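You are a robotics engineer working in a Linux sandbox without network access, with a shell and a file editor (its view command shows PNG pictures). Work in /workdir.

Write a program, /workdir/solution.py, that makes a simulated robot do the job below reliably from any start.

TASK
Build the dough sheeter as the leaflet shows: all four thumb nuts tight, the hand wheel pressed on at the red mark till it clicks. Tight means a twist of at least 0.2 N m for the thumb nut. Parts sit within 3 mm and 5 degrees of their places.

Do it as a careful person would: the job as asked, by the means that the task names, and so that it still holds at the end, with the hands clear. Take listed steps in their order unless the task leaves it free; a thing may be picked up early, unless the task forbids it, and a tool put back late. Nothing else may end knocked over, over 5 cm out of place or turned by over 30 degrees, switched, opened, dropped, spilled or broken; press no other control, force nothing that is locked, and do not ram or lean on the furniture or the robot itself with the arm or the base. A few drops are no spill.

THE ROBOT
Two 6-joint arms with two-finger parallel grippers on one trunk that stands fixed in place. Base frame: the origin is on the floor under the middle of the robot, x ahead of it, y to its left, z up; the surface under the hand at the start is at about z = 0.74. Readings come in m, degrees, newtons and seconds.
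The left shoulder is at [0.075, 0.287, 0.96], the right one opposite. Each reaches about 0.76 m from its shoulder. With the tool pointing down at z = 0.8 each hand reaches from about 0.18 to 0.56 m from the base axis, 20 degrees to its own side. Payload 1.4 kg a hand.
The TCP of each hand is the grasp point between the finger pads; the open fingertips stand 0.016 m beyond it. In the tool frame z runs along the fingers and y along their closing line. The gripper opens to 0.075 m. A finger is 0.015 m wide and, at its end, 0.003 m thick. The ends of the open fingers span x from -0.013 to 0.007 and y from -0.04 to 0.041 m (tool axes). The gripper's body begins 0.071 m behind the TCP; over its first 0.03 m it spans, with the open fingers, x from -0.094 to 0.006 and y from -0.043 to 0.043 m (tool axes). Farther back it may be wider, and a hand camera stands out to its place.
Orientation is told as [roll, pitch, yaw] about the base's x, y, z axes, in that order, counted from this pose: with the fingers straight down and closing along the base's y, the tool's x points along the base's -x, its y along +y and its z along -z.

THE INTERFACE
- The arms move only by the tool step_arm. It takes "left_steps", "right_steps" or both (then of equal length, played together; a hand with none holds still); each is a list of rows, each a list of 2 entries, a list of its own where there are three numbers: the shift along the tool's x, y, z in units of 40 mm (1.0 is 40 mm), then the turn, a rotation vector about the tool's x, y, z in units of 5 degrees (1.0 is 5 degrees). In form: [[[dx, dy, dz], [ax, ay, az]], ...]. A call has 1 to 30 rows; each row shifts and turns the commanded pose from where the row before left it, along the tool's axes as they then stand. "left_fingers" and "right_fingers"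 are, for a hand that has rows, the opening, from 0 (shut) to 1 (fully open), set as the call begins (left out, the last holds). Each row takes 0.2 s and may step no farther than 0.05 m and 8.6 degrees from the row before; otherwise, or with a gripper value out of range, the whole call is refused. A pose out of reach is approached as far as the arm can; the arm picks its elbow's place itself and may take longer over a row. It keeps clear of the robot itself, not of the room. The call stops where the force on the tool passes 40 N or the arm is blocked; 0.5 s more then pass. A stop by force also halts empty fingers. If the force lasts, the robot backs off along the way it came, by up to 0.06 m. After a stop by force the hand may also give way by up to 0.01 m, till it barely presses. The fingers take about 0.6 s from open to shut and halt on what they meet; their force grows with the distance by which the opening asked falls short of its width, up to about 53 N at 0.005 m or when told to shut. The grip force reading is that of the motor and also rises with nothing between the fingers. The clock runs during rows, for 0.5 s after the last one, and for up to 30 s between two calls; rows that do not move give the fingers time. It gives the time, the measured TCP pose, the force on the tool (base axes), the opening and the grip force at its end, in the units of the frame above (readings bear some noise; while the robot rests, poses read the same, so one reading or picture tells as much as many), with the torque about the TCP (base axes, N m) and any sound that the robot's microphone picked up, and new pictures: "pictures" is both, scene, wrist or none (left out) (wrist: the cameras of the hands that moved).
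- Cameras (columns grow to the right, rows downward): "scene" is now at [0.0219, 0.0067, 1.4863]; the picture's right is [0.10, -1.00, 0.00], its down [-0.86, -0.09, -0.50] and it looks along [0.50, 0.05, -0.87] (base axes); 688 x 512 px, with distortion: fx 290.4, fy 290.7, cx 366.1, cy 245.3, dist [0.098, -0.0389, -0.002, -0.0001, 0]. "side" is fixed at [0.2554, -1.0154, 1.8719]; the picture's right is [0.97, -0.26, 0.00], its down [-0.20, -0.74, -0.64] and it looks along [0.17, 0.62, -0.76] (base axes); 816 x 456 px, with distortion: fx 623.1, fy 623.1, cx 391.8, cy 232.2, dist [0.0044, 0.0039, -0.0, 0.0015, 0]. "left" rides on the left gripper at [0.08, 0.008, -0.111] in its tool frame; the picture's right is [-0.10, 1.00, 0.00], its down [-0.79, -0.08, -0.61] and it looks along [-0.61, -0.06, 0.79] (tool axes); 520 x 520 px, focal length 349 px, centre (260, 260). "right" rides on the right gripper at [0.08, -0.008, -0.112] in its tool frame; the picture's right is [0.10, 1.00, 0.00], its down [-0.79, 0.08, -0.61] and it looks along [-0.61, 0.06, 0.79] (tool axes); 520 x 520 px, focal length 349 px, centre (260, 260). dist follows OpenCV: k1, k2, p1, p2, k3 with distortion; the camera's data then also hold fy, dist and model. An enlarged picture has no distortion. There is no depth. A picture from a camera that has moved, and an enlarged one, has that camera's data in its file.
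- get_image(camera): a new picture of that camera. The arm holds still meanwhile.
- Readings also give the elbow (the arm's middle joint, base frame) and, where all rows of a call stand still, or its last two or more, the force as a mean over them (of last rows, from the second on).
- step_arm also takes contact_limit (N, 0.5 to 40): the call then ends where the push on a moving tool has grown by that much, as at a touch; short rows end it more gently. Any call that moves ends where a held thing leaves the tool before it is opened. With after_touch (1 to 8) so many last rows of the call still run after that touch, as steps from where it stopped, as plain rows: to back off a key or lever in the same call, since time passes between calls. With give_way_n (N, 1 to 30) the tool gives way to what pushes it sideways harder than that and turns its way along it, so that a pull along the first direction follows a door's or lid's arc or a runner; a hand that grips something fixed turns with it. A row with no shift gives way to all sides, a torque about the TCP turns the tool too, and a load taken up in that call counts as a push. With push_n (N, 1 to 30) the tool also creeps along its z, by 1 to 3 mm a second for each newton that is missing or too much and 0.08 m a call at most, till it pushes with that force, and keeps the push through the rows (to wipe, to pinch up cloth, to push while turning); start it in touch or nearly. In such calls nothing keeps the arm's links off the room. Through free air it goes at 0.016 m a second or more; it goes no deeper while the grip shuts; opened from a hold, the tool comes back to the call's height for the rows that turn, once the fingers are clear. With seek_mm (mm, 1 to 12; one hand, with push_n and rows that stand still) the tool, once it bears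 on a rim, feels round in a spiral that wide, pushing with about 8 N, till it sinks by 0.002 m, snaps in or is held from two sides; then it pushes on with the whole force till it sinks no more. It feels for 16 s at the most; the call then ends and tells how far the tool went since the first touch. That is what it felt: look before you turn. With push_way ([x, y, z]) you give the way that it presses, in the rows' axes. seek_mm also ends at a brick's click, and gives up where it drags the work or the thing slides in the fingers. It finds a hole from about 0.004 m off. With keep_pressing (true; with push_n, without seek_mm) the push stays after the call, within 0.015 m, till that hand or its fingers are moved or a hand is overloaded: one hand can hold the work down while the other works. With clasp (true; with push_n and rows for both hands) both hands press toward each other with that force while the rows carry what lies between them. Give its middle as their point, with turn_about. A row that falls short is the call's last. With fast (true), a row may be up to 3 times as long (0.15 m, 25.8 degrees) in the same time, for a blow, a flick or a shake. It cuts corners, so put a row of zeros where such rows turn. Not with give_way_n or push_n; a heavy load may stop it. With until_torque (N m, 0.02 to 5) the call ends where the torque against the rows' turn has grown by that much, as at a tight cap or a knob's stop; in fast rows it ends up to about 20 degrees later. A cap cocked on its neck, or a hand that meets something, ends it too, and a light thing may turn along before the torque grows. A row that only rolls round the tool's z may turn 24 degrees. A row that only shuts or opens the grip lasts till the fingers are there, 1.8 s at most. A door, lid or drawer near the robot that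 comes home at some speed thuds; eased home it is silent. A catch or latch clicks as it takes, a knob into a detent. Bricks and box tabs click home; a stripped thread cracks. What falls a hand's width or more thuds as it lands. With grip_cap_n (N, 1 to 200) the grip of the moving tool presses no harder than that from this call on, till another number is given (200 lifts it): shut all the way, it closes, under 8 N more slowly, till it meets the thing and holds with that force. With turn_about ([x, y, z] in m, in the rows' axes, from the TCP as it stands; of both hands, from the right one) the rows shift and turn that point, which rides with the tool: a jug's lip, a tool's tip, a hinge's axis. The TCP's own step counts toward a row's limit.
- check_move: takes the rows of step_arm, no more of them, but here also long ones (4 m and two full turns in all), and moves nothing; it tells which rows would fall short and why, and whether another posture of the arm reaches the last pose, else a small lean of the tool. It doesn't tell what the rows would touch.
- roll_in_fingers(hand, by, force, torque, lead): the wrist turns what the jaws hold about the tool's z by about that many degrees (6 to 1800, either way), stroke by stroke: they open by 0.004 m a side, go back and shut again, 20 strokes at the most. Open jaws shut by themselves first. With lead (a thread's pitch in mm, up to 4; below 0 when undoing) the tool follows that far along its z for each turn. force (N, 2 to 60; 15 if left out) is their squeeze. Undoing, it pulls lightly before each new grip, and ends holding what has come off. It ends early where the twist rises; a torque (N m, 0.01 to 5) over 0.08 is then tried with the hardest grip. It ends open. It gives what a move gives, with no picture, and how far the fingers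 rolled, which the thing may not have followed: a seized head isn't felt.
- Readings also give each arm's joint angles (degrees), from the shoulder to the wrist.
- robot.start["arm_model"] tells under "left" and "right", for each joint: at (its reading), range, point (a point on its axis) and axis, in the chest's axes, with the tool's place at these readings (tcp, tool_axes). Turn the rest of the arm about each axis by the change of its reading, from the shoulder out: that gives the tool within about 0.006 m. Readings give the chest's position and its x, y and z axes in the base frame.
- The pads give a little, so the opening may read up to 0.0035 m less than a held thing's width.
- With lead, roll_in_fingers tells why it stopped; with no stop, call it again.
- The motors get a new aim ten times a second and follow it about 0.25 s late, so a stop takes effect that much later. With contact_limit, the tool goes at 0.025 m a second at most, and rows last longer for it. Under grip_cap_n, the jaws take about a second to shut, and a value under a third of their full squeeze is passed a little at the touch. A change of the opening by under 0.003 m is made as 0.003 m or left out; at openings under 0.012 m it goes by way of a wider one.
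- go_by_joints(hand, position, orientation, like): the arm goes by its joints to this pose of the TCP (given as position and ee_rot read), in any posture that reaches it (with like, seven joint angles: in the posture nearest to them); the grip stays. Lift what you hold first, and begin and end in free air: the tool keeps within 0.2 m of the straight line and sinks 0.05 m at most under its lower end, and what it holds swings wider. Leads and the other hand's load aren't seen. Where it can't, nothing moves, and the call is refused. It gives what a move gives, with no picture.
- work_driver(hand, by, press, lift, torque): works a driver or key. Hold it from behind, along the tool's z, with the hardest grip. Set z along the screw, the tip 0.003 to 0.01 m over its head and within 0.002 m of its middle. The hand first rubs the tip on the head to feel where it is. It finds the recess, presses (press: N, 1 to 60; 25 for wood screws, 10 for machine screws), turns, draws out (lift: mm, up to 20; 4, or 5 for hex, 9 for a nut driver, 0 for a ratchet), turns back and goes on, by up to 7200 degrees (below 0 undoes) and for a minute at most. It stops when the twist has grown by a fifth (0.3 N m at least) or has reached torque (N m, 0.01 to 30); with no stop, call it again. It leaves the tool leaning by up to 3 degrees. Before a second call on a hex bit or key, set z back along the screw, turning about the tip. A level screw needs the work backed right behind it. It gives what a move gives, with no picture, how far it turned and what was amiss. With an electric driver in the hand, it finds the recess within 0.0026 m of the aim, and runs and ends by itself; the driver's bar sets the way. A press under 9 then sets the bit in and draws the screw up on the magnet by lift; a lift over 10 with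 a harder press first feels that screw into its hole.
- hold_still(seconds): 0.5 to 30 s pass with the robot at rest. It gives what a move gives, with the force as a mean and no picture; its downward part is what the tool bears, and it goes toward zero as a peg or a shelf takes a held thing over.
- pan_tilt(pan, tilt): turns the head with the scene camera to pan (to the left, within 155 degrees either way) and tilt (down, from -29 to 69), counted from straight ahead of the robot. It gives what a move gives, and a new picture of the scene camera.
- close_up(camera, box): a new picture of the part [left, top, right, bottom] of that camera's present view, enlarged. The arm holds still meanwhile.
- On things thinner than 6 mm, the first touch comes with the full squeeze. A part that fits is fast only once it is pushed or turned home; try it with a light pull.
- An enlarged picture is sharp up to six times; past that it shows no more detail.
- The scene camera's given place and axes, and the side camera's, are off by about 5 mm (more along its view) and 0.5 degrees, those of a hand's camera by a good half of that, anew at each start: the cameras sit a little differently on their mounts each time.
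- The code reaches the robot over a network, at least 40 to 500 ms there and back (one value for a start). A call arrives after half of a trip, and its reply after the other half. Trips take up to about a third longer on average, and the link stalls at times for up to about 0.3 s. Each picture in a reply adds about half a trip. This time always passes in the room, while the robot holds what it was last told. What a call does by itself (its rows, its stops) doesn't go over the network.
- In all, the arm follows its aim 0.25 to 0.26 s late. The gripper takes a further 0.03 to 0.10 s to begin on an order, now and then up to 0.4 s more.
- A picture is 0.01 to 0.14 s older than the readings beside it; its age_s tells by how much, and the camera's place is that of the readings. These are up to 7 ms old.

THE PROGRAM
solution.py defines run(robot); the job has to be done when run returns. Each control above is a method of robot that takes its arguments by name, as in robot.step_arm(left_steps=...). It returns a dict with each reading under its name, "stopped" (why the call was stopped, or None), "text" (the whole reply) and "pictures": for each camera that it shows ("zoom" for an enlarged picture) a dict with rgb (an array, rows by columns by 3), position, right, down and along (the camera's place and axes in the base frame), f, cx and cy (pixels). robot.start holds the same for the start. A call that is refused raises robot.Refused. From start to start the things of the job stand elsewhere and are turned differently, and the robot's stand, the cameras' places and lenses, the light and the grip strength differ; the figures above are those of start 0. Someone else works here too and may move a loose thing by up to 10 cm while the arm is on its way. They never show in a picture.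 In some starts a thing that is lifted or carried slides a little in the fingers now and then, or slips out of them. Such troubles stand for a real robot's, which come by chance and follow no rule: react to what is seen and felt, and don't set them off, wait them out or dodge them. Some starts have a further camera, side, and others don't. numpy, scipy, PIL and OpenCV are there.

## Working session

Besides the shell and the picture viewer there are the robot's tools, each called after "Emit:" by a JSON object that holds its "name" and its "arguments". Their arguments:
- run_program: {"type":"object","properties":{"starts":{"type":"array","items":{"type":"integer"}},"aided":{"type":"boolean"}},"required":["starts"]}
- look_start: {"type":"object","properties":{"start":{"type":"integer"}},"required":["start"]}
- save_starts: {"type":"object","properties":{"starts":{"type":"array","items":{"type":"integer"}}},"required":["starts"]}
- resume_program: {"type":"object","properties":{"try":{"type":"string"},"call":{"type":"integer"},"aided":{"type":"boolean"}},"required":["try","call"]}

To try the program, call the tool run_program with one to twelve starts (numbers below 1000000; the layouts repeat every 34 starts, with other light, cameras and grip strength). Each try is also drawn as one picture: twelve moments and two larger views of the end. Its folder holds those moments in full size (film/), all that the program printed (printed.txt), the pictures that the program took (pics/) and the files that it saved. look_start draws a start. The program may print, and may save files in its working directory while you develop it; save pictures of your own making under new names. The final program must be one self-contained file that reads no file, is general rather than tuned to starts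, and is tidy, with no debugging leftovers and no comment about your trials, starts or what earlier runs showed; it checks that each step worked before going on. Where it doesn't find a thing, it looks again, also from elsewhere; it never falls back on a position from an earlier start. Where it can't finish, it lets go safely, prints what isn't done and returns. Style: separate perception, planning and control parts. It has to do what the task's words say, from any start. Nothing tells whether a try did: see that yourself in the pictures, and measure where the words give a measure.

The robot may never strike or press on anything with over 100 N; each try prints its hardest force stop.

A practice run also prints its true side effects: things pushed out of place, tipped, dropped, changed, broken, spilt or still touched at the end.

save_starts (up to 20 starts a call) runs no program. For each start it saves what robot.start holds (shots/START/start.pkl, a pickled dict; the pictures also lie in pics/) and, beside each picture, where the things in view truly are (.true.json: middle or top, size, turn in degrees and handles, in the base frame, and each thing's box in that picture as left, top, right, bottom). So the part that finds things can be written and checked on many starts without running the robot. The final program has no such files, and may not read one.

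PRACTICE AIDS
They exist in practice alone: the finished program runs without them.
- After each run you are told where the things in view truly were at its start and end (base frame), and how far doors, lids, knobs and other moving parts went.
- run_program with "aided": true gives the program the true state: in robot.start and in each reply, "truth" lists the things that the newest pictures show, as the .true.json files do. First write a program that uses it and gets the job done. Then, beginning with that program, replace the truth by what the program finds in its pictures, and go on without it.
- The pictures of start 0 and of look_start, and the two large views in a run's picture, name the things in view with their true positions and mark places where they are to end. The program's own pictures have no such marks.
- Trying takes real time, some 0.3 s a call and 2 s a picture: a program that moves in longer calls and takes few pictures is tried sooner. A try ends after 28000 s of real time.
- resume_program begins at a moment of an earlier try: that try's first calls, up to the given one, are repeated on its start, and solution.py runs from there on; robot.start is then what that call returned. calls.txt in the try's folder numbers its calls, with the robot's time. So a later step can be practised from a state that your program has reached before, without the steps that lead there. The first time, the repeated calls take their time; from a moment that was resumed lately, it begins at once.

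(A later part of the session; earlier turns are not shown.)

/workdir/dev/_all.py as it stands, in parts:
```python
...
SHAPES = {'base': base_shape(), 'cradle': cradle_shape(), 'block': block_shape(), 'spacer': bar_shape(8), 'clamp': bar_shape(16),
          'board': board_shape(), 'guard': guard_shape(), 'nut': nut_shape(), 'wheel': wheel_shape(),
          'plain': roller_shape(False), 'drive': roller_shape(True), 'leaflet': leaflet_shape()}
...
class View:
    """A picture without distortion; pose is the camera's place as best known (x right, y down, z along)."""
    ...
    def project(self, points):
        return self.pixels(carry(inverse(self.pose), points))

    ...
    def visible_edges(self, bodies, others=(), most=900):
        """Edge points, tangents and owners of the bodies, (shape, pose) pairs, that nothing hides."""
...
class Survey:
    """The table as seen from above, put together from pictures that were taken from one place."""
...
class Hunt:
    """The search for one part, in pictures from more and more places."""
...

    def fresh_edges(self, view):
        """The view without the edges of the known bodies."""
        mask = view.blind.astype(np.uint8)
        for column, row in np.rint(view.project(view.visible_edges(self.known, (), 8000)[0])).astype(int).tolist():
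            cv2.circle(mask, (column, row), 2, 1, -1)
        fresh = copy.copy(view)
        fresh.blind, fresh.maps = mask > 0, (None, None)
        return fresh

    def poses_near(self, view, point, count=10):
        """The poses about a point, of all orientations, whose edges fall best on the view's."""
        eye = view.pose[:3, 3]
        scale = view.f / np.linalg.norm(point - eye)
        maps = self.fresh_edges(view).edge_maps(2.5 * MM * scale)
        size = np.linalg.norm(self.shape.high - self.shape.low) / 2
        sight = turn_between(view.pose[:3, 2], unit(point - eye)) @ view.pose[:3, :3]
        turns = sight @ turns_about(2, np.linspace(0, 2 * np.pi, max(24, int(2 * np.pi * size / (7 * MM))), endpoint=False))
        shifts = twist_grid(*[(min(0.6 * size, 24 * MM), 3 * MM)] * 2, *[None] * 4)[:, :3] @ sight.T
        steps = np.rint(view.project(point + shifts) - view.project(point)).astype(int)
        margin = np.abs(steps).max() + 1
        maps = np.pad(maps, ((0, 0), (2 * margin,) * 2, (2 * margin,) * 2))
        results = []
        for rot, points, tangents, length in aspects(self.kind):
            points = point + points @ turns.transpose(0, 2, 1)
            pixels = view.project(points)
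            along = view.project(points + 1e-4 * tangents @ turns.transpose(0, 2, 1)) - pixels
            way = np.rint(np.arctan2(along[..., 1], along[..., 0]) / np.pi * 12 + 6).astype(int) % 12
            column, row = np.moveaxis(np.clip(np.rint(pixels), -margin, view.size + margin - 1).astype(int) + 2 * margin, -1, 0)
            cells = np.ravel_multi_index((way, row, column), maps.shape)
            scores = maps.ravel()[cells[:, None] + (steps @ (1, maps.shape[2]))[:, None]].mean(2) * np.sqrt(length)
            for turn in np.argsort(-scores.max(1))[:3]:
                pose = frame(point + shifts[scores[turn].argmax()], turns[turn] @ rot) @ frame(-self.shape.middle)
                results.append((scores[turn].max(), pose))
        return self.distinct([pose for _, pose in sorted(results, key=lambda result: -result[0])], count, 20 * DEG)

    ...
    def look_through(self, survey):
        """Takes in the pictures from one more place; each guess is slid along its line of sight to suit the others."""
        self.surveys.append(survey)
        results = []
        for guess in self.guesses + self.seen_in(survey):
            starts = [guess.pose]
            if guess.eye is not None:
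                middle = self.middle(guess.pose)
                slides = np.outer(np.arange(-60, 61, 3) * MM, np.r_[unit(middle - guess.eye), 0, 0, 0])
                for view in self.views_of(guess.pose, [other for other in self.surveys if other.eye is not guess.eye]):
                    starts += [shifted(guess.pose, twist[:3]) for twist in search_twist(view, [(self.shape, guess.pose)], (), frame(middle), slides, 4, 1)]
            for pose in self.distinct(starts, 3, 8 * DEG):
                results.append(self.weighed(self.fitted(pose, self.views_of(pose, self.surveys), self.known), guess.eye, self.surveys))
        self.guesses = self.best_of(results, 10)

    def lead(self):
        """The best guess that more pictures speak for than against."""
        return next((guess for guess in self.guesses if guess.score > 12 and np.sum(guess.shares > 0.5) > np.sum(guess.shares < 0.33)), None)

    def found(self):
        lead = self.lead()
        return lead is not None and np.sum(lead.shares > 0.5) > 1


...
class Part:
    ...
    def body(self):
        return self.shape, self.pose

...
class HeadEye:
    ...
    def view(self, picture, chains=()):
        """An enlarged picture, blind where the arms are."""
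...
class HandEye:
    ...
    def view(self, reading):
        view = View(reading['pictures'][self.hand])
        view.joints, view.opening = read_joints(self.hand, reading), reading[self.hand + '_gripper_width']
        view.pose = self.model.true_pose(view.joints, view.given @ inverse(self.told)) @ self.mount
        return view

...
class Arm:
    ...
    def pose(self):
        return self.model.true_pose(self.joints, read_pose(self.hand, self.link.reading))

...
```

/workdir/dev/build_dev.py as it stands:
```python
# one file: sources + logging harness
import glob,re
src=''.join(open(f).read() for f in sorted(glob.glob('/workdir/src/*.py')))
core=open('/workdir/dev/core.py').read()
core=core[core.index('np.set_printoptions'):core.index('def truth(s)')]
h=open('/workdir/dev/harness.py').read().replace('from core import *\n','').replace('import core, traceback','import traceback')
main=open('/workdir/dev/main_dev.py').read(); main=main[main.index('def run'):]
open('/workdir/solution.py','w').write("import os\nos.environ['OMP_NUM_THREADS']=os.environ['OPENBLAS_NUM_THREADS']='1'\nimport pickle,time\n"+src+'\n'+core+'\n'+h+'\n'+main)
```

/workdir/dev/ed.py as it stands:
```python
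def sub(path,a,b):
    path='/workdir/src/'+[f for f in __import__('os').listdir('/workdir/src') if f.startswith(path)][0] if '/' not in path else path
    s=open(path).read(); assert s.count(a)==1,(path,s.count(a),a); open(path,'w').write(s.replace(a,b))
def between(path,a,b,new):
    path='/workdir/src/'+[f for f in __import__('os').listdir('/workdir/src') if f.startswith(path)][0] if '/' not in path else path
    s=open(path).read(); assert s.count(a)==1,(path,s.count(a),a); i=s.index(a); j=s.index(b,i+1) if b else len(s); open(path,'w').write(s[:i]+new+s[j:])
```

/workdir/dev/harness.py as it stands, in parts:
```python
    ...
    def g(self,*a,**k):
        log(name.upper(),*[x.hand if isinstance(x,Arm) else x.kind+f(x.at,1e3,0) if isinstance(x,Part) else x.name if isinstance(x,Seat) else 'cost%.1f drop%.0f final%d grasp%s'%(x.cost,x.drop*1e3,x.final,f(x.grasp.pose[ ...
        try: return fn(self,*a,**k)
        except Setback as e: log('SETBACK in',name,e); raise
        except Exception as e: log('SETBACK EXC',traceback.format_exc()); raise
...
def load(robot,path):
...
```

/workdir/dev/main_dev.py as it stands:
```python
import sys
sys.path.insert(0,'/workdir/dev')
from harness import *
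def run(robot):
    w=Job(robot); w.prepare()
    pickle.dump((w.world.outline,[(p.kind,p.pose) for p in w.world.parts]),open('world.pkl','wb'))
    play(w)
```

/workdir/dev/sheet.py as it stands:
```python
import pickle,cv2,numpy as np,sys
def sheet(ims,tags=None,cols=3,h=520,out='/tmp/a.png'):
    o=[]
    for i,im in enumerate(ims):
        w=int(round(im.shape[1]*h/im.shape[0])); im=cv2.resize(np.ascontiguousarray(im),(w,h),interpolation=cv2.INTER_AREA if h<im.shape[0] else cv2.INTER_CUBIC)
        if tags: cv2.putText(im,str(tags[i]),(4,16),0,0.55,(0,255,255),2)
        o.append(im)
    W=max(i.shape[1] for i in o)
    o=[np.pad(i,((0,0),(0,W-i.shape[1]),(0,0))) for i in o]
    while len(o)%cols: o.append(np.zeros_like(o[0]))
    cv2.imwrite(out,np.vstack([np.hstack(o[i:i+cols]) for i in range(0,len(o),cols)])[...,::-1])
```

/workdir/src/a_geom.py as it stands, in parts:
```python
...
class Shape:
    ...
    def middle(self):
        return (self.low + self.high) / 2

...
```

View /tmp/a.png

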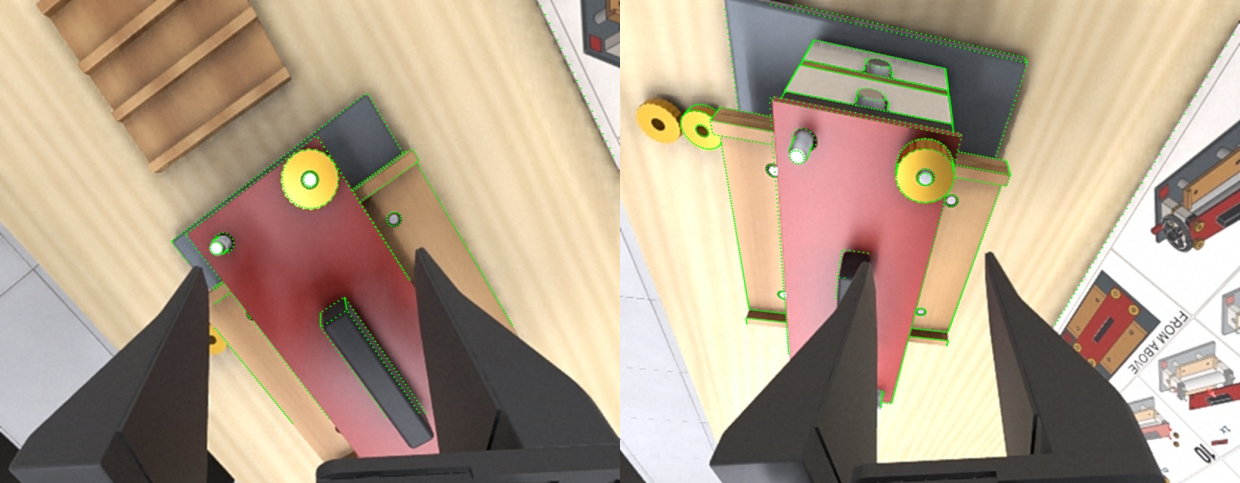

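```bash
cd /workdir; cat src/d_vision.py; ls dev; ls runs/*/hunt*.pkl | wc -l
```

```text
# ======================================================================================
# Perception: fitting shapes to the edges in a picture
# ======================================================================================

class View:
    """A picture without distortion; pose is the camera's place as best known (x right, y down, z along)."""

    def __init__(self, picture, pose=None):
        self.rgb = picture['rgb']
        self.f, self.centre = picture['f'], np.array([picture['cx'], picture['cy']]) - 0.5
        self.given = frame(picture['position'], Rotation.from_matrix(
            np.column_stack([picture['right'], picture['down'], picture['along']])).as_matrix())
        self.pose = self.given if pose is None else pose
        self.size = np.array(self.rgb.shape[1::-1])
        self.smooth = cv2.GaussianBlur(self.rgb.astype(np.float32), (0, 0), 0.8)
        self.floor = 0.2 * float(np.percentile(self.smooth[::4, ::4].mean(2), 85)) + 5
        self.blind = np.zeros(self.rgb.shape[:2], bool)
        self.maps, self.shares = (None, None), {}

    def pixels(self, local):
        return self.centre + self.f * local[..., :2] / np.maximum(local[..., 2:], 1e-3)

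    def project(self, points):
        return self.pixels(carry(inverse(self.pose), points))

    def shows(self, pixels, border=3):
        inside = ((pixels >= border) & (pixels < self.size - 1 - border)).all(-1)
        column, row = np.moveaxis(np.clip(np.rint(pixels), 0, self.size - 1).astype(int), -1, 0)
        return inside & ~self.blind[row, column]

    def sample(self, image, pixels):
        pixels = pixels.astype(np.float32)
        return cv2.remap(image, pixels[..., 0], pixels[..., 1], cv2.INTER_LINEAR, borderMode=cv2.BORDER_REPLICATE)

    def visible_edges(self, bodies, others=(), most=900):
        """Edge points, tangents and owners of the bodies, (shape, pose) pairs, that nothing hides."""
        eye, camera = self.pose[:3, 3], inverse(self.pose)
        found = [np.zeros((0, 7))]
        for k, (shape, at) in enumerate(bodies):
            p, t = shape.edges(carry(inverse(at), eye))
            found.append(np.column_stack([carry(at, p), t @ at[:3, :3].T, np.full(len(p), k)]))
        found = np.vstack(found)
        local = carry(camera, found[:, :3])
        end_on = np.abs((unit(found[:, :3] - eye) * found[:, 3:6]).sum(1)) > 0.97
        found = thinned(found[(local[:, 2] > 0.02) & self.shows(self.pixels(local)) & ~end_on], 2 * most)
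        for shape, at in list(bodies) + list(others):
            back = inverse(at)
            found = found[~shape.hides(carry(back, eye), carry(back, found[:, :3]))]
        found = thinned(found, most)
        return found[:, :3], found[:, 3:6], found[:, 6].astype(int)

    def normals(self, local, tangents):
        along = unit(self.pixels(local + 1e-4 * tangents) - self.pixels(local))
        return along[:, ::-1] * (-1, 1)

    def contrast(self, pixels, normals, reach):
        """Relative contrast across each edge at whole-pixel offsets from -reach to reach."""
        offsets = np.arange(-reach - 1, reach + 2)
        line = pixels[:, None] + offsets[None, :, None] * normals[:, None]
        along = (normals[:, ::-1] * (-1, 1))[:, None]
        before, here, after = (self.sample(self.smooth, line + k * along) for k in (-1.5, 0, 1.5))
        mean = (before + here + after) / 3
        across = np.linalg.norm(mean[:, 2:] - mean[:, :-2], axis=2) / 2
        sideways = np.linalg.norm(after - before, axis=2)[:, 1:-1] / 3
        level = cv2.blur(mean.mean(2), (7, 1))[:, 1:-1] + self.floor
        return np.maximum(across - sideways, 0) / level * self.shows(line[:, 1:-1], 1)

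    def match(self, pixels, normals, spread):
        """For each edge point the offset to the most likely edge in the picture, and a weight."""
        reach = int(np.ceil(2.5 * spread)) + 1
        c = self.contrast(pixels, normals, reach)
        left, mid, right = c[:, :-2], c[:, 1:-1], c[:, 2:]
        peak = (mid >= left) & (mid > right) & (mid > 0.02) & (left > 0) & (right > 0)
        offset = np.arange(1 - reach, reach) + 0.5 * (left - right) / np.minimum(left - 2 * mid + right, -1e-9) * peak
        strength = np.minimum(mid / 0.1, 1) * peak
        best = np.argmax(np.sqrt(np.minimum(mid, 0.25)) * strength * np.exp(-0.5 * (offset / spread) ** 2), 1)
        rows = np.arange(len(c))
        return offset[rows, best], strength[rows, best]

    def edge_maps(self, blur):
        """Contrast of the picture across edges of twelve directions, widened by blur pixels."""
        if self.maps[0] != blur:
            dx, dy = (cv2.Sobel(self.smooth, cv2.CV_32F, *d, ksize=3) / 8 for d in ((1, 0), (0, 1)))
            level = cv2.blur(self.smooth.mean(2), (7, 7)) + self.floor
            xx, xy, yy = (dx * dx).sum(2), (dx * dy).sum(2), (dy * dy).sum(2)
            strength = np.minimum(np.sqrt(xx + yy) / level / 0.12, 1) * ~self.blind
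            angle = 0.5 * np.arctan2(2 * xy, xx - yy)
            ways = ((strength * np.exp(3 * np.cos(2 * angle - k * np.pi / 6) - 3)).astype(np.float32) for k in range(12))
            self.maps = blur, np.array([cv2.GaussianBlur(w, (0, 0), blur) - 0.7 * cv2.blur(w, (int(12 * blur) | 1,) * 2)
                                        for w in ways])
        return self.maps[1]

    def slopes(self, local, normals, pivot):
        """How the edge points move across their edges with a twist about pivot (camera axes)."""
        z = local[:, 2:]
        pull = self.f / z * np.column_stack([normals, -(normals * local[:, :2]).sum(1, keepdims=True) / z])
        return np.stack([pull, np.cross(local - pivot, pull)], 1)

    def outline_of(self, bodies, others):
        """Like visible_edges, but edges that fall on each other in the picture count once."""
        points, tangents, owner = self.visible_edges(bodies, others, 1500)
        rows = np.unique(np.rint(self.project(points) / 2.5), axis=0, return_index=True)[1]
        return points[rows], tangents[rows], owner[rows]

    def agreement(self, bodies, others=(), within=1.5):
        """For each body, how many of its visible edge points lie on an edge of the picture, and how many there are."""
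        points, tangents, owner = self.outline_of(bodies, others)
        hits = np.zeros(len(points))
        if len(points):
            local = carry(inverse(self.pose), points)
            offset, weight = self.match(self.pixels(local), self.normals(local, tangents @ self.pose[:3, :3]), within)
            hits = (np.abs(offset) < within) * np.minimum(2 * weight, 1)
        return np.bincount(owner, hits, len(bodies)), np.bincount(owner, minlength=len(bodies))

    def share(self, bodies, others=(), within=1.5):
        hits, counts = self.agreement(bodies, others, within)
        return hits.sum() / (counts.sum() + 5)

    def evidence(self, body, others):
        """Like share, but a body that is mostly hidden cannot come out well."""
        hits, counts = self.agreement([body], others)
        return hits[0] / (max(counts[0], 0.55 * len(self.outline_of([body], ())[0])) + 5)


def thinned(rows, most):
    return rows if len(rows) <= most else rows[np.linspace(0, len(rows) - 1, most).astype(int)]


def twist_pose(twist):
    return frame(twist[:3], rot_of(twist[3:]))


Fit = collections.namedtuple('Fit', 'motion covariance poses')


def fit_edges(views, bodies, others, pivot, sigma, slack=None, start=None, spreads=(5, 3, 2, 1.3)):
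    """Lays the bodies on the edges in the views.

    They move as one group by a twist in the axes of the frame pivot, whose expected sizes (or covariance) sigma gives;
    where slack gives such sizes for each body, each also moves by itself in its own axes. The answer holds the group's
    motion (a pose to apply from the left), the covariance of its twist, and the bodies' poses before that motion.
    """
    sizes = block_diag(*(np.linalg.cholesky(s) if np.ndim(s) == 2 else np.diag(np.maximum(s, 1e-7))
                         for s in [sigma] + list(slack or ())))
    twists = np.zeros(len(sizes))
    if start is not None:
        twists[:6] = start
    normal = np.eye(len(sizes))

    def state():
        own = [at @ twist_pose(twists[6 * k + 6:6 * k + 12]) if slack else at for k, (_, at) in enumerate(bodies)]
        return pivot @ twist_pose(twists[:6]) @ inverse(pivot), own

    def measure(view, points, tangents, owner, spread):
        motion, own = state()
        to_camera = inverse(view.pose) @ motion
        each = (to_camera @ np.array(own))[owner]
        local = np.einsum('nij,nj->ni', each[:, :3, :3], points) + each[:, :3, 3]
        normals = view.normals(local, np.einsum('nij,nj->ni', each[:, :3, :3], tangents))
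        slopes = np.zeros((len(points), len(sizes) // 6, 2, 3))
        group = to_camera @ pivot
        slopes[:, 0] = view.slopes(local, normals, group[:3, 3]) @ view.pose[:3, :3].T @ pivot[:3, :3]
        if slack:
            slopes[np.arange(len(points)), owner + 1] = view.slopes(local, normals, each[:, :3, 3]) @ each[:, :3, :3]
        return (slopes.reshape(len(points), -1) @ sizes, *view.match(view.pixels(local), normals, spread))

    for spread in spreads:
        motion, own = state()
        now = [(shape, motion @ at) for (shape, _), at in zip(bodies, own)]
        back = np.array([inverse(at) for _, at in now])
        seen = []
        for view in views:
            points, tangents, owner = view.visible_edges(now, others)
            if len(points) >= 8:
                seen.append((view, np.einsum('nij,nj->ni', back[owner, :3, :3], points) + back[owner, :3, 3],
                             np.einsum('nij,nj->ni', back[owner, :3, :3], tangents), owner))
        for _ in range(3 if seen else 0):
            slopes, offset, strength = (np.concatenate(x) for x in zip(*(measure(*one, spread) for one in seen)))
            step = np.zeros(len(sizes))
            for _ in range(3):
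                weight = strength / (1 + ((offset - slopes @ step) / (0.7 * spread)) ** 2) ** 2 / (2 + spread ** 2)
                normal = slopes.T @ (slopes * weight[:, None]) + np.eye(len(sizes))
                step = np.linalg.solve(normal, slopes.T @ (weight * offset) - np.linalg.solve(sizes, twists))
            twists += sizes @ step
    motion, own = state()
    return Fit(motion, (sizes @ np.linalg.solve(normal, sizes.T))[:6, :6], own)


def search_twist(view, bodies, others, pivot, twists, blur, keep=3):
    """Of many candidate twists (as in fit_edges), the few distinct ones whose edges fall best on the picture's."""
    points, tangents, _ = view.visible_edges(bodies, others, 300)
    if len(points) < 8:
        return [np.zeros(6)]
    maps = view.edge_maps(blur)
    points, tangents = carry(inverse(pivot), points), tangents @ pivot[:3, :3]
    to_camera = inverse(view.pose) @ pivot
    scores = np.zeros(len(twists))
    turns, group = np.unique(twists[:, 3:], axis=0, return_inverse=True)
    for k, turn in enumerate(turns):
        rows = np.flatnonzero(group.ravel() == k)
        turned = to_camera @ frame(rot=rot_of(turn))
        local = carry(turned, points)
        normals = view.normals(local, tangents @ turned[:3, :3].T)
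        way = np.rint(np.arctan2(normals[:, 1], normals[:, 0]) / np.pi * 12).astype(int) % 12
        pixels = view.pixels(local[None] + (twists[rows, :3] @ to_camera[:3, :3].T)[:, None])
        inside = ((pixels >= 0) & (pixels < view.size - 1)).all(2)
        pixels = np.clip(np.rint(pixels), 0, view.size - 1).astype(int)
        scores[rows] = (maps[way[None], pixels[..., 1], pixels[..., 0]] * inside).mean(1)
    chosen, seen = [], []
    for k in np.argsort(-scores)[:400]:
        pixels = view.pixels(carry(to_camera @ frame(twists[k, :3], rot_of(twists[k, 3:])), points[::8]))
        if all(np.linalg.norm(pixels - other, axis=1).mean() > 3 * blur for other in seen):
            chosen.append(twists[k])
            seen.append(pixels)
            if len(chosen) == keep:
                break
    return chosen


def twist_grid(*spans):
    """All combinations of six spans, each a pair (reach, step) or None."""
    values = [[0.0] if s is None else np.arange(-int(s[0] / s[1]), int(s[0] / s[1]) + 1) * s[1] for s in spans]
    return np.array(list(itertools.product(*values)))
__pycache__
_all.py
build.py
build_dev.py
ck.py
cl.sh
core.py
ed.py
h1.py
harness.py
k1.py
k2.py
k3.py
k4.py
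kin.py
lg.sh
ln.sh
main_dev.py
main_flip.py
main_noscrew.py
mk.sh
models0.py
ov.py
p1.py
p2.py
pic.py
setup_flip.py
sheet.py
sv.py
t1.py
t10.py
t11.py
t12.py
t13.py
t14.py
t15.py
t16.py
t17.py
t18.py
t19.py
t2.py
t3.py
t4.py
t5.py
t6.py
t7.py
t8.py
t9.py
xlib.py
84
```

```bash
cd /workdir; n=$(grep -n "out of reach" runs/038_start9/log.txt | head -1| cut -d: -f1); sed -n "$((n-28)),$((n+22))p" runs/038_start9/log.txt | grep -v -E "^     glide" | cut -c1-170; for r in 18 4 9 13; do echo == $r; grep -E "SETBACK|HUNT |DRAG|PECK|EASE|LAY|CHECK_S" runs/038_start$r/log.txt | cut -c1-60 | head -20 | tr '\n' ';'; done
```

```text
  look112 l ok1 tool[0.0 -0.3 0.1][-0.0 -0.0 -0.0] grip0.81[0.1 0.1 -0.2][-0.1 0.0 -0.0] EST-TRUE[-10.0 0.3 0.1] ray[0.90 -0.03 -0.44] B0.91 low: 
  #375 608s(4) l n7 [440.3 190.3 824.6] [0.7 -28.9 -0.2] F [-1 1 3] T [-0.02 0.05 -0.01] w23.7 g52 contact_limit=15  
  look113 l ok1 tool[0.0 0.2 0.3][-0.0 -0.0 0.0] grip0.69[-0.3 0.1 0.1][-0.1 -0.2 -0.1] EST-TRUE[-10.0 -0.9 0.1] ray[0.90 -0.03 -0.43] B0.85 low: 
  #377 609s(2) l n1 [441.0 190.8 824.8] [0.4 -28.9 0.0] F [-1 -0 -0] T [-0.01 0.00 0.03] w32.5 g0 f=32.2  
  #378 611s(1) l n7 [442.7 189.3 873.6] [0.4 -29.3 -0.1] F [0 1 -0] T [0.00 -0.04 0.01] w32.5 g0   
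  look114 l ok1 tool[0.2 0.7 -0.0][-0.0 0.0 0.1] EST-TRUE[-10.9 -0.3 0.0] ray[0.77 -0.02 -0.64] last0.80 B0.89 low: 
CHECKPOINT 8 call 379
COMPLETE upper bearing block at the red mark
  #380 616s(3) l n20 [68.5 498.9 1001.2] [-0.1 -1.0 87.3] F [-0 -0 0] T [0.03 -0.06 -0.01] w32.5 g0   
TAKE right block[291 -439 740] cost1.0 drop0 final1 grasp[-14 -0 38][-0.31 0.00 -0.95]
  #381 620s(3) r n14 [313.6 -433.9 846.2] [1.7 -15.4 -17.0] F [0 -0 1] T [-0.02 0.04 0.00] w39.5 g0 f=38.0  
  look115 r ok1 tool[0.3 0.3 0.3][0.2 -0.1 -0.1] focus0.84[0.5 -0.1 -0.0][-0.0 0.0 -0.0] EST-TRUE[-10.0 0.2 -0.0] ray[0.50 -0.10 -0.86] B0.00 low: 
  #383 622s(2) r n7 [317.0 -436.4 788.7] [1.7 -15.4 -16.9] F [0 0 0] T [0.04 -0.01 0.00] w39.5 g0   
  look116 r ok1 tool[-0.2 0.1 -0.0][0.0 0.1 -0.0] focus0.82[-0.3 -0.1 -0.0][-0.0 -0.0 0.2] EST-TRUE[-10.3 0.1 -0.0] ray[0.63 -0.11 -0.77] B0.00 low: 
  #385 623s(1) r n4 [315.8 -437.3 774.9] [1.4 -15.5 -16.5] F [-1 0 1] T [0.01 0.02 0.02] w39.5 g0   
  #386 624s(1) r n1 [315.4 -437.3 774.8] [1.4 -15.5 -16.6] F [-0 0 1] T [0.00 -0.05 0.04] w23.7 g52 f=0.0  
  #387 626s(2) r n7 [315.4 -435.7 823.7] [1.5 -15.4 -16.5] F [-1 1 -1] T [-0.04 -0.03 0.02] w23.7 g52   
  look117 r ok1 tool[-0.2 0.2 -0.1][0.1 0.0 0.1] grip0.82[-1.0 0.1 0.4][-0.4 -0.4 -0.3] EST-TRUE[-8.8 0.3 -0.5] ray[0.69 -0.11 -0.72] B0.00 low: 
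LOWER_ONTO right upper bearing block at the red mark cost1.0 drop0 final1 grasp[-14 -0 38][-0.31 0.00 -0.95]
  #389 633s(9) r n30 [479.5 -27.0 912.5] [-0.6 -14.5 0.4] F [-1 -1 -1] T [-0.02 -0.02 0.05] w23.7 g52   
  #390 634s(1) r n3 [479.5 -26.9 912.5] [-0.6 -14.5 0.4] F [-2 -0 -1] T [0.02 0.01 -0.02] w23.7 g52   
  look118 r ok1 tool[0.3 -0.6 -0.6][-0.1 -0.0 0.0] grip0.81[-1.1 -0.4 1.9][0.7 -3.9 -0.1] EST-TRUE[-9.8 0.0 -0.4] ray[0.69 0.08 -0.72] tilt3 B0.95 low: 
SETBACK in lower_onto a pose is out of reach
WITHDRAW
LAY_ASIDE right
  #392 638s(4) r n13 [476.8 -29.1 925.7] [-0.7 -14.3 0.4] F [-0 0 -0] T [0.02 0.01 -0.01] w23.7 g52   
PUT_DOWN right 
  #393 644s(7) r n25 [317.7 -435.6 811.3] [2.1 -11.4 -17.2] F [2 -0 -2] T [0.00 0.00 -0.01] w23.7 g52   
  look119 r ok1 tool[-0.1 0.9 -0.2][0.1 0.0 0.2] grip0.82[-0.1 0.5 0.5][-0.8 -0.1 0.2] EST-TRUE[-10.1 -0.5 0.1] ray[0.64 -0.09 -0.77] tilt1 B0.00 low: 
  #395 646s(3) r n5 [315.9 -439.0 783.7] [1.2 -11.3 -17.0] F [-0 0 -0] T [0.03 -0.04 0.00] w23.7 g52 contact_limit=20  
  look120 r ok0 tool[0.0 0.0 0.0][0.0 0.0 0.0] grip0.83[0.2 -0.2 -0.3][0.3 0.1 -0.2] EST-TRUE[-10.1 -0.1 -1.0] ray[0.63 -0.11 -0.77] B0.00 low: 
  #397 648s(2) r n4 [314.8 -438.2 776.7] [1.2 -11.3 -17.0] F [-1 0 -1] T [0.03 -0.02 -0.03] w23.7 g52 contact_limit=15  
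  #398 649s(1) r n1 [314.7 -438.2 776.6] [1.2 -11.3 -17.0] F [-1 -0 -0] T [-0.01 0.00 -0.03] w39.5 g0 f=39.2  
  #399 651s(3) r n7 [316.0 -438.5 826.3] [1.2 -11.3 -17.1] F [-0 0 0] T [0.01 -0.03 -0.01] w39.5 g0   
  #400 654s(4) r n14 [70.4 -497.7 1002.3] [0.2 -1.3 -87.0] F [0 -0 -0] T [0.03 0.00 0.00] w39.5 g0   
SURVEY upper bearing block at the red mark
WORLD missing {} [('lea', 'l', '[726 169 745]'), ('bas', 'l', '[451 83 740]'), ('gua', 'l', '[458 537 740]'), ('dri', 'l', '[426 285 766]'), ('whe', 'l', '[704 -231 740]'
TAKE right block[290 -439 740] cost2.4 drop0 final1 grasp[-24 -0 38][-0.52 0.00 -0.86]
  #409 660s(5) r n14 [324.7 -441.7 843.7] [1.7 -28.0 -16.8] F [-1 -0 1] T [0.06 0.06 0.02] w39.5 g0 f=38.0  
  look121 r ok1 tool[-0.0 -0.3 0.3][0.1 -0.1 -0.2] focus0.82[0.1 -0.1 -0.0][-0.0 0.0 -0.6] EST-TRUE[-10.1 0.7 -0.0] ray[0.57 -0.09 -0.81] B0.00 low: 
  #411 662s(2) r n7 [324.2 -438.6 786.2] [2.0 -28.3 -16.8] F [-1 -1 0] T [0.04 0.04 0.02] w39.5 g0   
== 18
DRAG clamp[641 -353 740] pull right cost-0.9 3N way[-40 4 0];DRAG clamp[604 -351 740] pull right cost-1.1 3N way[-20 2 0];SETBACK in take the part is not where it was;HUNT nut[403 43 740]  thumb nut 3;DRAG wheel[782 -345 740] pull right cost0.4 3N way[-100 6 0];PECK_AROUND right  ;== 4
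PECK_AROUND left  ;DRAG guard[527 599 740] pull left cost-1.1 3N way[-25 -16 0];PECK_AROUND left  ;== 9
SETBACK in take the part is not where it was;HUNT block[334 -139 740]  lower bearing block away from the ;PECK_AROUND left  ;DRAG board[607 130 740] pull left cost-0.3 3N way[9 29 0] z[;SETBACK in lower_onto a pose is out of reach;LAY_ASIDE right;DRAG clamp[597 -238 740] pull right cost-0.9 3N way[-30 -3 0;PECK_AROUND left  ;DRAG wheel[704 -231 740] pull right cost-0.1 3N way[-99 -11 ;== 13
HUNT board[596 20 776]  near dough board;SETBACK in put_down the part slipped out of the fingers;HUNT board[572 8 860]  near dough board;DRAG spacer[566 -134 740] pull right cost-1.1 3N way[-19 -6 ;HUNT block[531 -354 788]  upper bearing block at the red mar;PECK_AROUND left  ;SETBACK in lower_onto the part slipped out of the fingers;HUNT nut[359 245 847]  thumb nut 3;HUNT nut[308 222 740]  thumb nut 3;HUNT nut[474 273 894]  thumb nut 3;HUNT nut[473 275 897]  thumb nut 3;HUNT nut[473 274 895]  thumb nut 3;HUNT nut[473 275 894]  thumb nut 3;HUNT nut[473 274 898]  thumb nut 3;HUNT nut[473 273 895]  thumb nut 3;HUNT nut[474 273 896]  thumb nut 3;
```

```bash
cd /workdir; cat dev/h1.py; cat dev/ed.py; cat src/c_robot.py | head -140
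```

```text
from sv import *
w,head=load_world('/workdir/runs/026_start1/ck_0.pkl'); views=views_of(surveys('026_start1')[1],head)
p=min(w.of_kind('block'),key=lambda p:np.linalg.norm(p.at[:2]-(0.31,-0.035))); p.state='lost'
t=time.time(); S=Survey(views,w.outline); H=Hunt("block",p.at,[p.body for p in w.standing()],[]); print(len(aspects('block')),time.time()-t)
H.look_through(S); print(time.time()-t)
ims=[]
for g in H.guesses[:6]:
    print(round(g.score),g.shares,H.middle(g.pose),g.pose[2,:3])
    v=S.best_view(H.middle(g.pose)); im=draw(v,[(H.shape,g.pose)],H.known,k=3); c=(v.project(H.middle(g.pose))*3).astype(int); im=np.pad(im,((250,250),(250,250),(0,0))); ims.append(im[c[1]:c[1]+500,c[0]:c[0]+500])
sheet(ims,[str(i) for i in range(len(ims))],3,500)
def sub(path,a,b):
    path='/workdir/src/'+[f for f in __import__('os').listdir('/workdir/src') if f.startswith(path)][0] if '/' not in path else path
    s=open(path).read(); assert s.count(a)==1,(path,s.count(a),a); open(path,'w').write(s.replace(a,b))
def between(path,a,b,new):
    path='/workdir/src/'+[f for f in __import__('os').listdir('/workdir/src') if f.startswith(path)][0] if '/' not in path else path
    s=open(path).read(); assert s.count(a)==1,(path,s.count(a),a); i=s.index(a); j=s.index(b,i+1) if b else len(s); open(path,'w').write(s[:i]+new+s[j:])


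# ======================================================================================
# The robot: arm kinematics and the shape of a hand
# ======================================================================================

JOINT_LOW = np.array([-148, -40, 2, -88, -88, -118]) * DEG
JOINT_HIGH = np.array([148, 118, 168, 88, 88, 118]) * DEG
UPPER_ARM, FOREARM, WRIST_LINK = 0.264, np.array([-0.06, 0, 0.245]), 0.074
SHOULDER_OUT, WRIST_TO_TCP = 0.02, np.array([-0.044, 0, -0.1663])
FULL_OPENING, LINK_RADIUS = 0.075, 0.047
STRAIGHT_ELBOW = -np.arctan2(FOREARM[0], FOREARM[2])
INWARD_SWING, STRAIGHTEST_ELBOW, STEADY_ELBOW = 68 * DEG, 26 * DEG, 46 * DEG
BODY_CORNER = np.array([0.15, 0.42, 0.87])
HAND_BALLS = np.array([(0, 0, 0, 53), (-44, 0, -85, 80), (-44, 0, -166, 102), (80, 0, -111, 41)]) * MM


def arm_root(hand):
    return np.array([0.06, 0.3 * SIDE[hand], 0.96])


def read_joints(hand, reading):
    a, s = reading[hand + '_joint angles'], -SIDE[hand]
    return np.array([s * a[0], a[1], a[3], a[4], s * (a[5] - 90), s * a[6]]) * DEG


def read_pose(hand, reading):
    roll, pitch, yaw = np.array(reading[hand + '_ee_rot']) * DEG
    return frame(reading[hand + '_position'], rot_z(yaw) @ rot_y(pitch) @ rot_x(roll) @ TOOL_DOWN)


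Chain = collections.namedtuple('Chain', 'tool pivots axes')


def straightness(bend):
    """By how many times its shortfall an arm with this bend between upper arm and forearm is shorter than it reads."""
    return (0.17 / np.maximum(np.sin(bend / 2), 0.1)) ** 2


def arm_chain(hand, q, shortfall=0.0):
    """The tool's pose, and a point and the direction of each joint's axis, for one or many sets of joint angles."""
    swing = turns_about(2, q[..., 0])
    upper = swing @ turns_about(1, q[..., 1])
    fore = upper @ turns_about(1, q[..., 2])
    link = fore @ turns_about(1, q[..., 3] - np.pi)
    wrist = link @ turns_about(0, -q[..., 4])
    grip = wrist @ turns_about(2, -q[..., 5])
    shoulder = arm_root(hand) + SHOULDER_OUT * swing[..., 0]
    elbow = shoulder + UPPER_ARM * upper[..., 2]
    knuckle = elbow + fore @ FOREARM
    knuckle -= shortfall * straightness(q[..., 2:3] - STRAIGHT_ELBOW) * unit(knuckle - shoulder)
    centre = knuckle - WRIST_LINK * link[..., 2]
    side = swing[..., 1]
    return Chain(frames(centre + grip @ WRIST_TO_TCP, grip @ TOOL_DOWN),
                 np.stack([arm_root(hand) + 0 * shoulder, shoulder, elbow, knuckle, centre, centre], -2),
                 np.stack([swing[..., 2], side, side, side, -link[..., 0], -wrist[..., 2]], -2))


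def arm_joints(hand, poses, shortfall=0.0):
    """Joint angles for one or many tool poses, and how much farther (m) the arm could stretch there."""
    grip = poses[..., :3, :3] @ TOOL_DOWN
    centre = poses[..., :3, 3] - grip @ WRIST_TO_TCP - arm_root(hand)
    swing = np.arctan2(centre[..., 1], centre[..., 0])
    grip = turns_about(2, -swing) @ grip
    sideways, pitch = np.arcsin(np.clip(grip[..., 1, 2], -1, 1)), np.arctan2(grip[..., 0, 2], grip[..., 2, 2])
    grip = turns_about(0, sideways) @ turns_about(1, -pitch) @ grip
    out = np.hypot(centre[..., 0], centre[..., 1]) - SHOULDER_OUT + WRIST_LINK * np.sin(pitch)
    rise = centre[..., 2] + WRIST_LINK * np.cos(pitch)
    fore, distance, bend = np.linalg.norm(FOREARM), np.hypot(out, rise), np.pi
    for _ in range(7):
        span = distance + shortfall * straightness(bend)
        bend = np.arccos(np.clip((span ** 2 - UPPER_ARM ** 2 - fore ** 2) / (2 * UPPER_ARM * fore), -1, 1))
    shoulder = np.arctan2(out, rise) - np.arctan2(fore * np.sin(bend), UPPER_ARM + fore * np.cos(bend))
    elbow = bend + STRAIGHT_ELBOW
    roll = -np.arctan2(grip[..., 1, 0], grip[..., 0, 0])
    return np.stack([swing, shoulder, elbow, wrapped(pitch + np.pi - shoulder - elbow), sideways, roll], -1), UPPER_ARM + fore - span


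def unsteadiness(q):
    """0 for an arm that comes to rest at once, up to 1 for one so stretched that it sways after each move."""
    return np.clip((STEADY_ELBOW - q[..., 2]) / (STEADY_ELBOW - STRAIGHTEST_ELBOW), 0, 1)


def body_clearance(poses):
    """How far a hand at these tool poses stays from the robot's own body."""
    points = poses[..., None, :3, 3] + np.einsum('...ij,kj->...ki', poses[..., :3, :3], HAND_BALLS[:, :3])
    outside = np.maximum(np.stack([points[..., 0], np.abs(points[..., 1]), points[..., 2]], -1) - BODY_CORNER, 0)
    return (np.linalg.norm(outside, axis=-1) - HAND_BALLS[:, 3]).min(-1)


def tool_turned(yaw=0.0, tilt=0.0, lean=0.0):
    """Fingers down and closing across yaw; tilt lowers the camera's side, lean tips the tool along its closing line."""
    return rot_z(yaw) @ rot_x(lean) @ rot_y(-tilt) @ TOOL_DOWN


# The finger on the tool's +y side with the grip shut (mm): its outer and its inner outline as the hand camera sees them.
FINGER_OUTER = [(7.7, 1.9, 14.5), (7.9, 3.6, 3.9), (7.6, 5.8, -7.4), (8, 6.7, -13.7), (8.3, 16.4, -37.3), (9.1, 22.7, -54.7)]
FINGER_INNER = [(7.9, 0.2, 15.9), (-4.1, 0.1, 15.8), (-8.2, 0.1, 11.4), (-17, 0, 0.9), (-27.3, 0.7, -10.8), (-39.2, 1.1, -27)]
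FINGER_ROOT = [(-72, 1, -58), (9, 1, -70), (9, 27, -70), (9, 27, -58)]
BALL = unit(np.array([v for v in itertools.product((-3, -1, 1, 3), repeat=3) if np.abs(v).max() == 3], float))
SLIDE_EDGE = np.array([(8, -80, -56), (8, 80, -56)]) * MM


def both_fingers(points, opening):
    points = np.array(points) * MM + (0, opening / 2, 0)
    return [points, points * (1, -1, 1)]


def finger_outlines(opening):
    shape = Shape(2)
    for outline in both_fingers(FINGER_OUTER, opening) + both_fingers(FINGER_INNER, opening):
        for a, b in zip(outline[:-1] / MM, outline[1:] / MM):
            shape.line(a, b)
    return shape


def span(a, b, step):
    return np.linspace(a, b, max(2, int(np.ceil(abs(b - a) / step)) + 1))


@functools.lru_cache(64)
def hand_points(hand, opening_mm):
    """Points all over the side of a hand that can meet something (tool frame); the fingers' ends come first."""
    points = []
    for z in (16, 11, 5, -2, -10, -18, -26, -34, -42, -50, -57):
        back = np.interp(z, (-57, -45, -27, 1, 16), (-88, -64, -41, -18, -5))
        thick = np.interp(z, (-57, -37, -14, 4, 16), (24, 17, 7.5, 4, 2.5))
        points += [(x, s * (opening_mm / 2 + y), z) for x in span(back, 8, 7) for y in span(0, thick, 9) for s in (-1, 1)]
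    wide = max(45, opening_mm / 2 + 25)
    points += [(x, y, -57) for x in span(-94, 8, 9) for y in span(-wide, wide, 9)]
    for z in (-66, -75, -84, -93, -101):
        half = wide if z > -80 else 45
        points += [(x, y, z) for x in (-94, 8) for y in span(-half, half, 9)]
        points += [(x, y, z) for x in span(-94, 8, 9) for y in (-half, half)]
    points += [(-44 + 33 * np.cos(a), 33 * np.sin(a), z) for a in np.arange(12) * 30 * DEG for z in span(-112, -170, 15)]
    y = 8 * SIDE[hand]
    points += [(x, y + s, -120 - (80 - x) * 0.15) for x in span(-10, 75, 8) for s in (-5, 5)]
    return np.vstack([points, (84, y, -116) + 23 * BALL]) * MM
```

```bash
cd /workdir/dev; export OMP_NUM_THREADS=1 PYTHONPATH=.:$PYTHONPATH; python3 - <<'E'
from ed import *
between('ee_','    def fresh_edges(self, view):','    def poses_near','''    def without(self, view, bodies, width):
        """The view, blind within width pixels of the edges of these known bodies."""
        mask = view.blind.astype(np.uint8)
        for column, row in np.rint(view.project(view.visible_edges(bodies, self.known, 8000)[0])).astype(int).tolist():
            cv2.circle(mask, (column, row), width, 1, -1)
        fresh = copy.copy(view)
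        fresh.blind, fresh.maps = mask > 0, (None, None)
        return fresh

''')
sub('ee_','maps = self.fresh_edges(view).edge_maps','maps = self.without(view, self.known, 2).edge_maps')
sub('ee_','''        """Takes in the pictures from one more place; each guess is slid along its line of sight to suit the others."""
''','''        """Takes in the pictures from one more place, but for the known parts of the same kind in them.

        Each guess is slid along its line of sight to suit the other places.
        """
        survey, twins = copy.copy(survey), [body for body in self.known if body[0] is self.shape]
        survey.views = [self.without(view, twins, 3) for view in survey.views]
''')
E
cat > h2.py <<'E'
from core import *
import sys,glob
def rerun(path):
    d=pickle.load(open(path,'rb')); known=[(SHAPES[k],p) for k,p in d['known']]
    H=Hunt(d['kind'],d['last'],known,d['hints']); o=''
    for s in d['surveys']:
        vs=[]
        for v in s:
            rgb=cv2.imdecode(v['jpg'],1); P=v['pose']
            u=View(dict(rgb=rgb,f=v['f'],cx=v['centre'][0]+.5,cy=v['centre'][1]+.5,position=P[:3,3],right=P[:3,0],down=P[:3,1],along=P[:3,2]))
            u.blind=np.unpackbits(v['blind'])[:u.blind.size].reshape(u.blind.shape)>0; vs.append(u)
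        H.look_through(Survey(vs,d['outline'])); g=H.lead()
        if g is None: o+=' | none'; continue
        c=H.middle(g.pose); T=d['truth']; e=min((np.linalg.norm(c-t['centre']) for t in T),default=np.nan)
        o+=' | %.0f %s at%s up%.2f err%.0f'%(g.score,np.round(g.shares,2),np.round(c*1e3).astype(int),g.pose[2,2],e*1e3)
    print(path.split('runs/')[1],d['kind'],'found',H.found(),o,flush=True)
for p in sys.argv[1:]: rerun(p)
E
time python3 h2.py ../runs/038_start13/hunt0[1-9].pkl ../runs/038_start13/hunt11.pkl ../runs/038_start18/hunt*.pkl ../runs/038_start9/hunt*.pkl
```

```text
038_start13/hunt01.pkl board found True  | 179 [0.92] at[593  14 748] up1.00 err5 | 340 [0.93 0.88] at[592  14 749] up1.00 err5
038_start13/hunt03.pkl board found True  | 194 [0.91] at[588  -8 748] up1.00 err6 | 348 [0.92 0.89] at[588  -8 749] up1.00 err6
038_start13/hunt05.pkl block found True  | 97 [0.79] at[ 519 -370  757] up1.00 err6 | 235 [0.79 0.92] at[ 519 -370  757] up1.00 err6
038_start13/hunt07.pkl nut found False  | 38 [0.84] at[332 219 747] up1.00 err4 | 42 [0.84  nan] at[331 219 748] up1.00 err4
038_start13/hunt09.pkl nut found True  | 38 [0.84] at[332 219 747] up1.00 err4 | 78 [0.83 0.88] at[331 219 748] up1.00 err5
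038_start13/hunt11.pkl nut found False  | 18 [0.67] at[302 217 751] up1.00 err8 | 17 [0.67  nan] at[302 217 751] up1.00 err7
038_start18/hunt01.pkl nut found True  | 40 [0.9] at[428  95 749] up1.00 err110 | 81 [0.89 0.86] at[429  95 747] up1.00 err110
038_start9/hunt01.pkl block found True  | 112 [0.82] at[ 309 -195  755] up1.00 err10 | 212 [0.72 0.9 ] at[ 308 -194  757] up1.00 err10
real	1m25.632s
user	1m25.185s
sys	0m0.584s
```

```bash
cd /workdir; python3 dev/build_dev.py; tail -5 /tmp/mon.txt; free -m; df -h /workdir | tail -1; du -sh runs
```

```text
19:12:11 0.65 895 python3.13:13.8/209M python3.13:13.1/168M python3.13:25.8/168M python3.13:14.3/165M process_api:0.3/18M python3.13:0.3/16M python3.13:0.2/16M 
19:13:11 0.42 844 python3.13:12.8/214M python3.13:11.5/169M python3.13:22.1/168M python3.13:13.0/146M process_api:0.3/18M python3.13:0.3/16M python3.13:0.2/16M 
19:14:11 0.50 936 python3.13:12.0/242M python3.13:12.1/217M python3.13:19.1/168M python3.13:12.5/150M process_api:0.3/18M python3.13:0.3/16M python3.13:0.2/16M 
19:15:11 0.69 826 python3.13:11.4/217M python3.13:18.4/157M python3.13:11.8/150M python3.13:11.1/146M process_api:0.3/18M python3.13:0.3/16M python3.13:0.3/16M 
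19:16:11 0.62 872 python3.13:10.9/218M python3.13:10.9/160M python3.13:16.8/157M python3.13:11.1/156M process_api:0.3/18M python3.13:0.3/16M python3.13:0.3/16M 
               total        used        free      shared  buff/cache   available
Mem:            3984         357        3203          13         676        3627
Swap:              0           0           0
/dev/vda        252G  8.9G   73G  11% /
7.3G	runs
```

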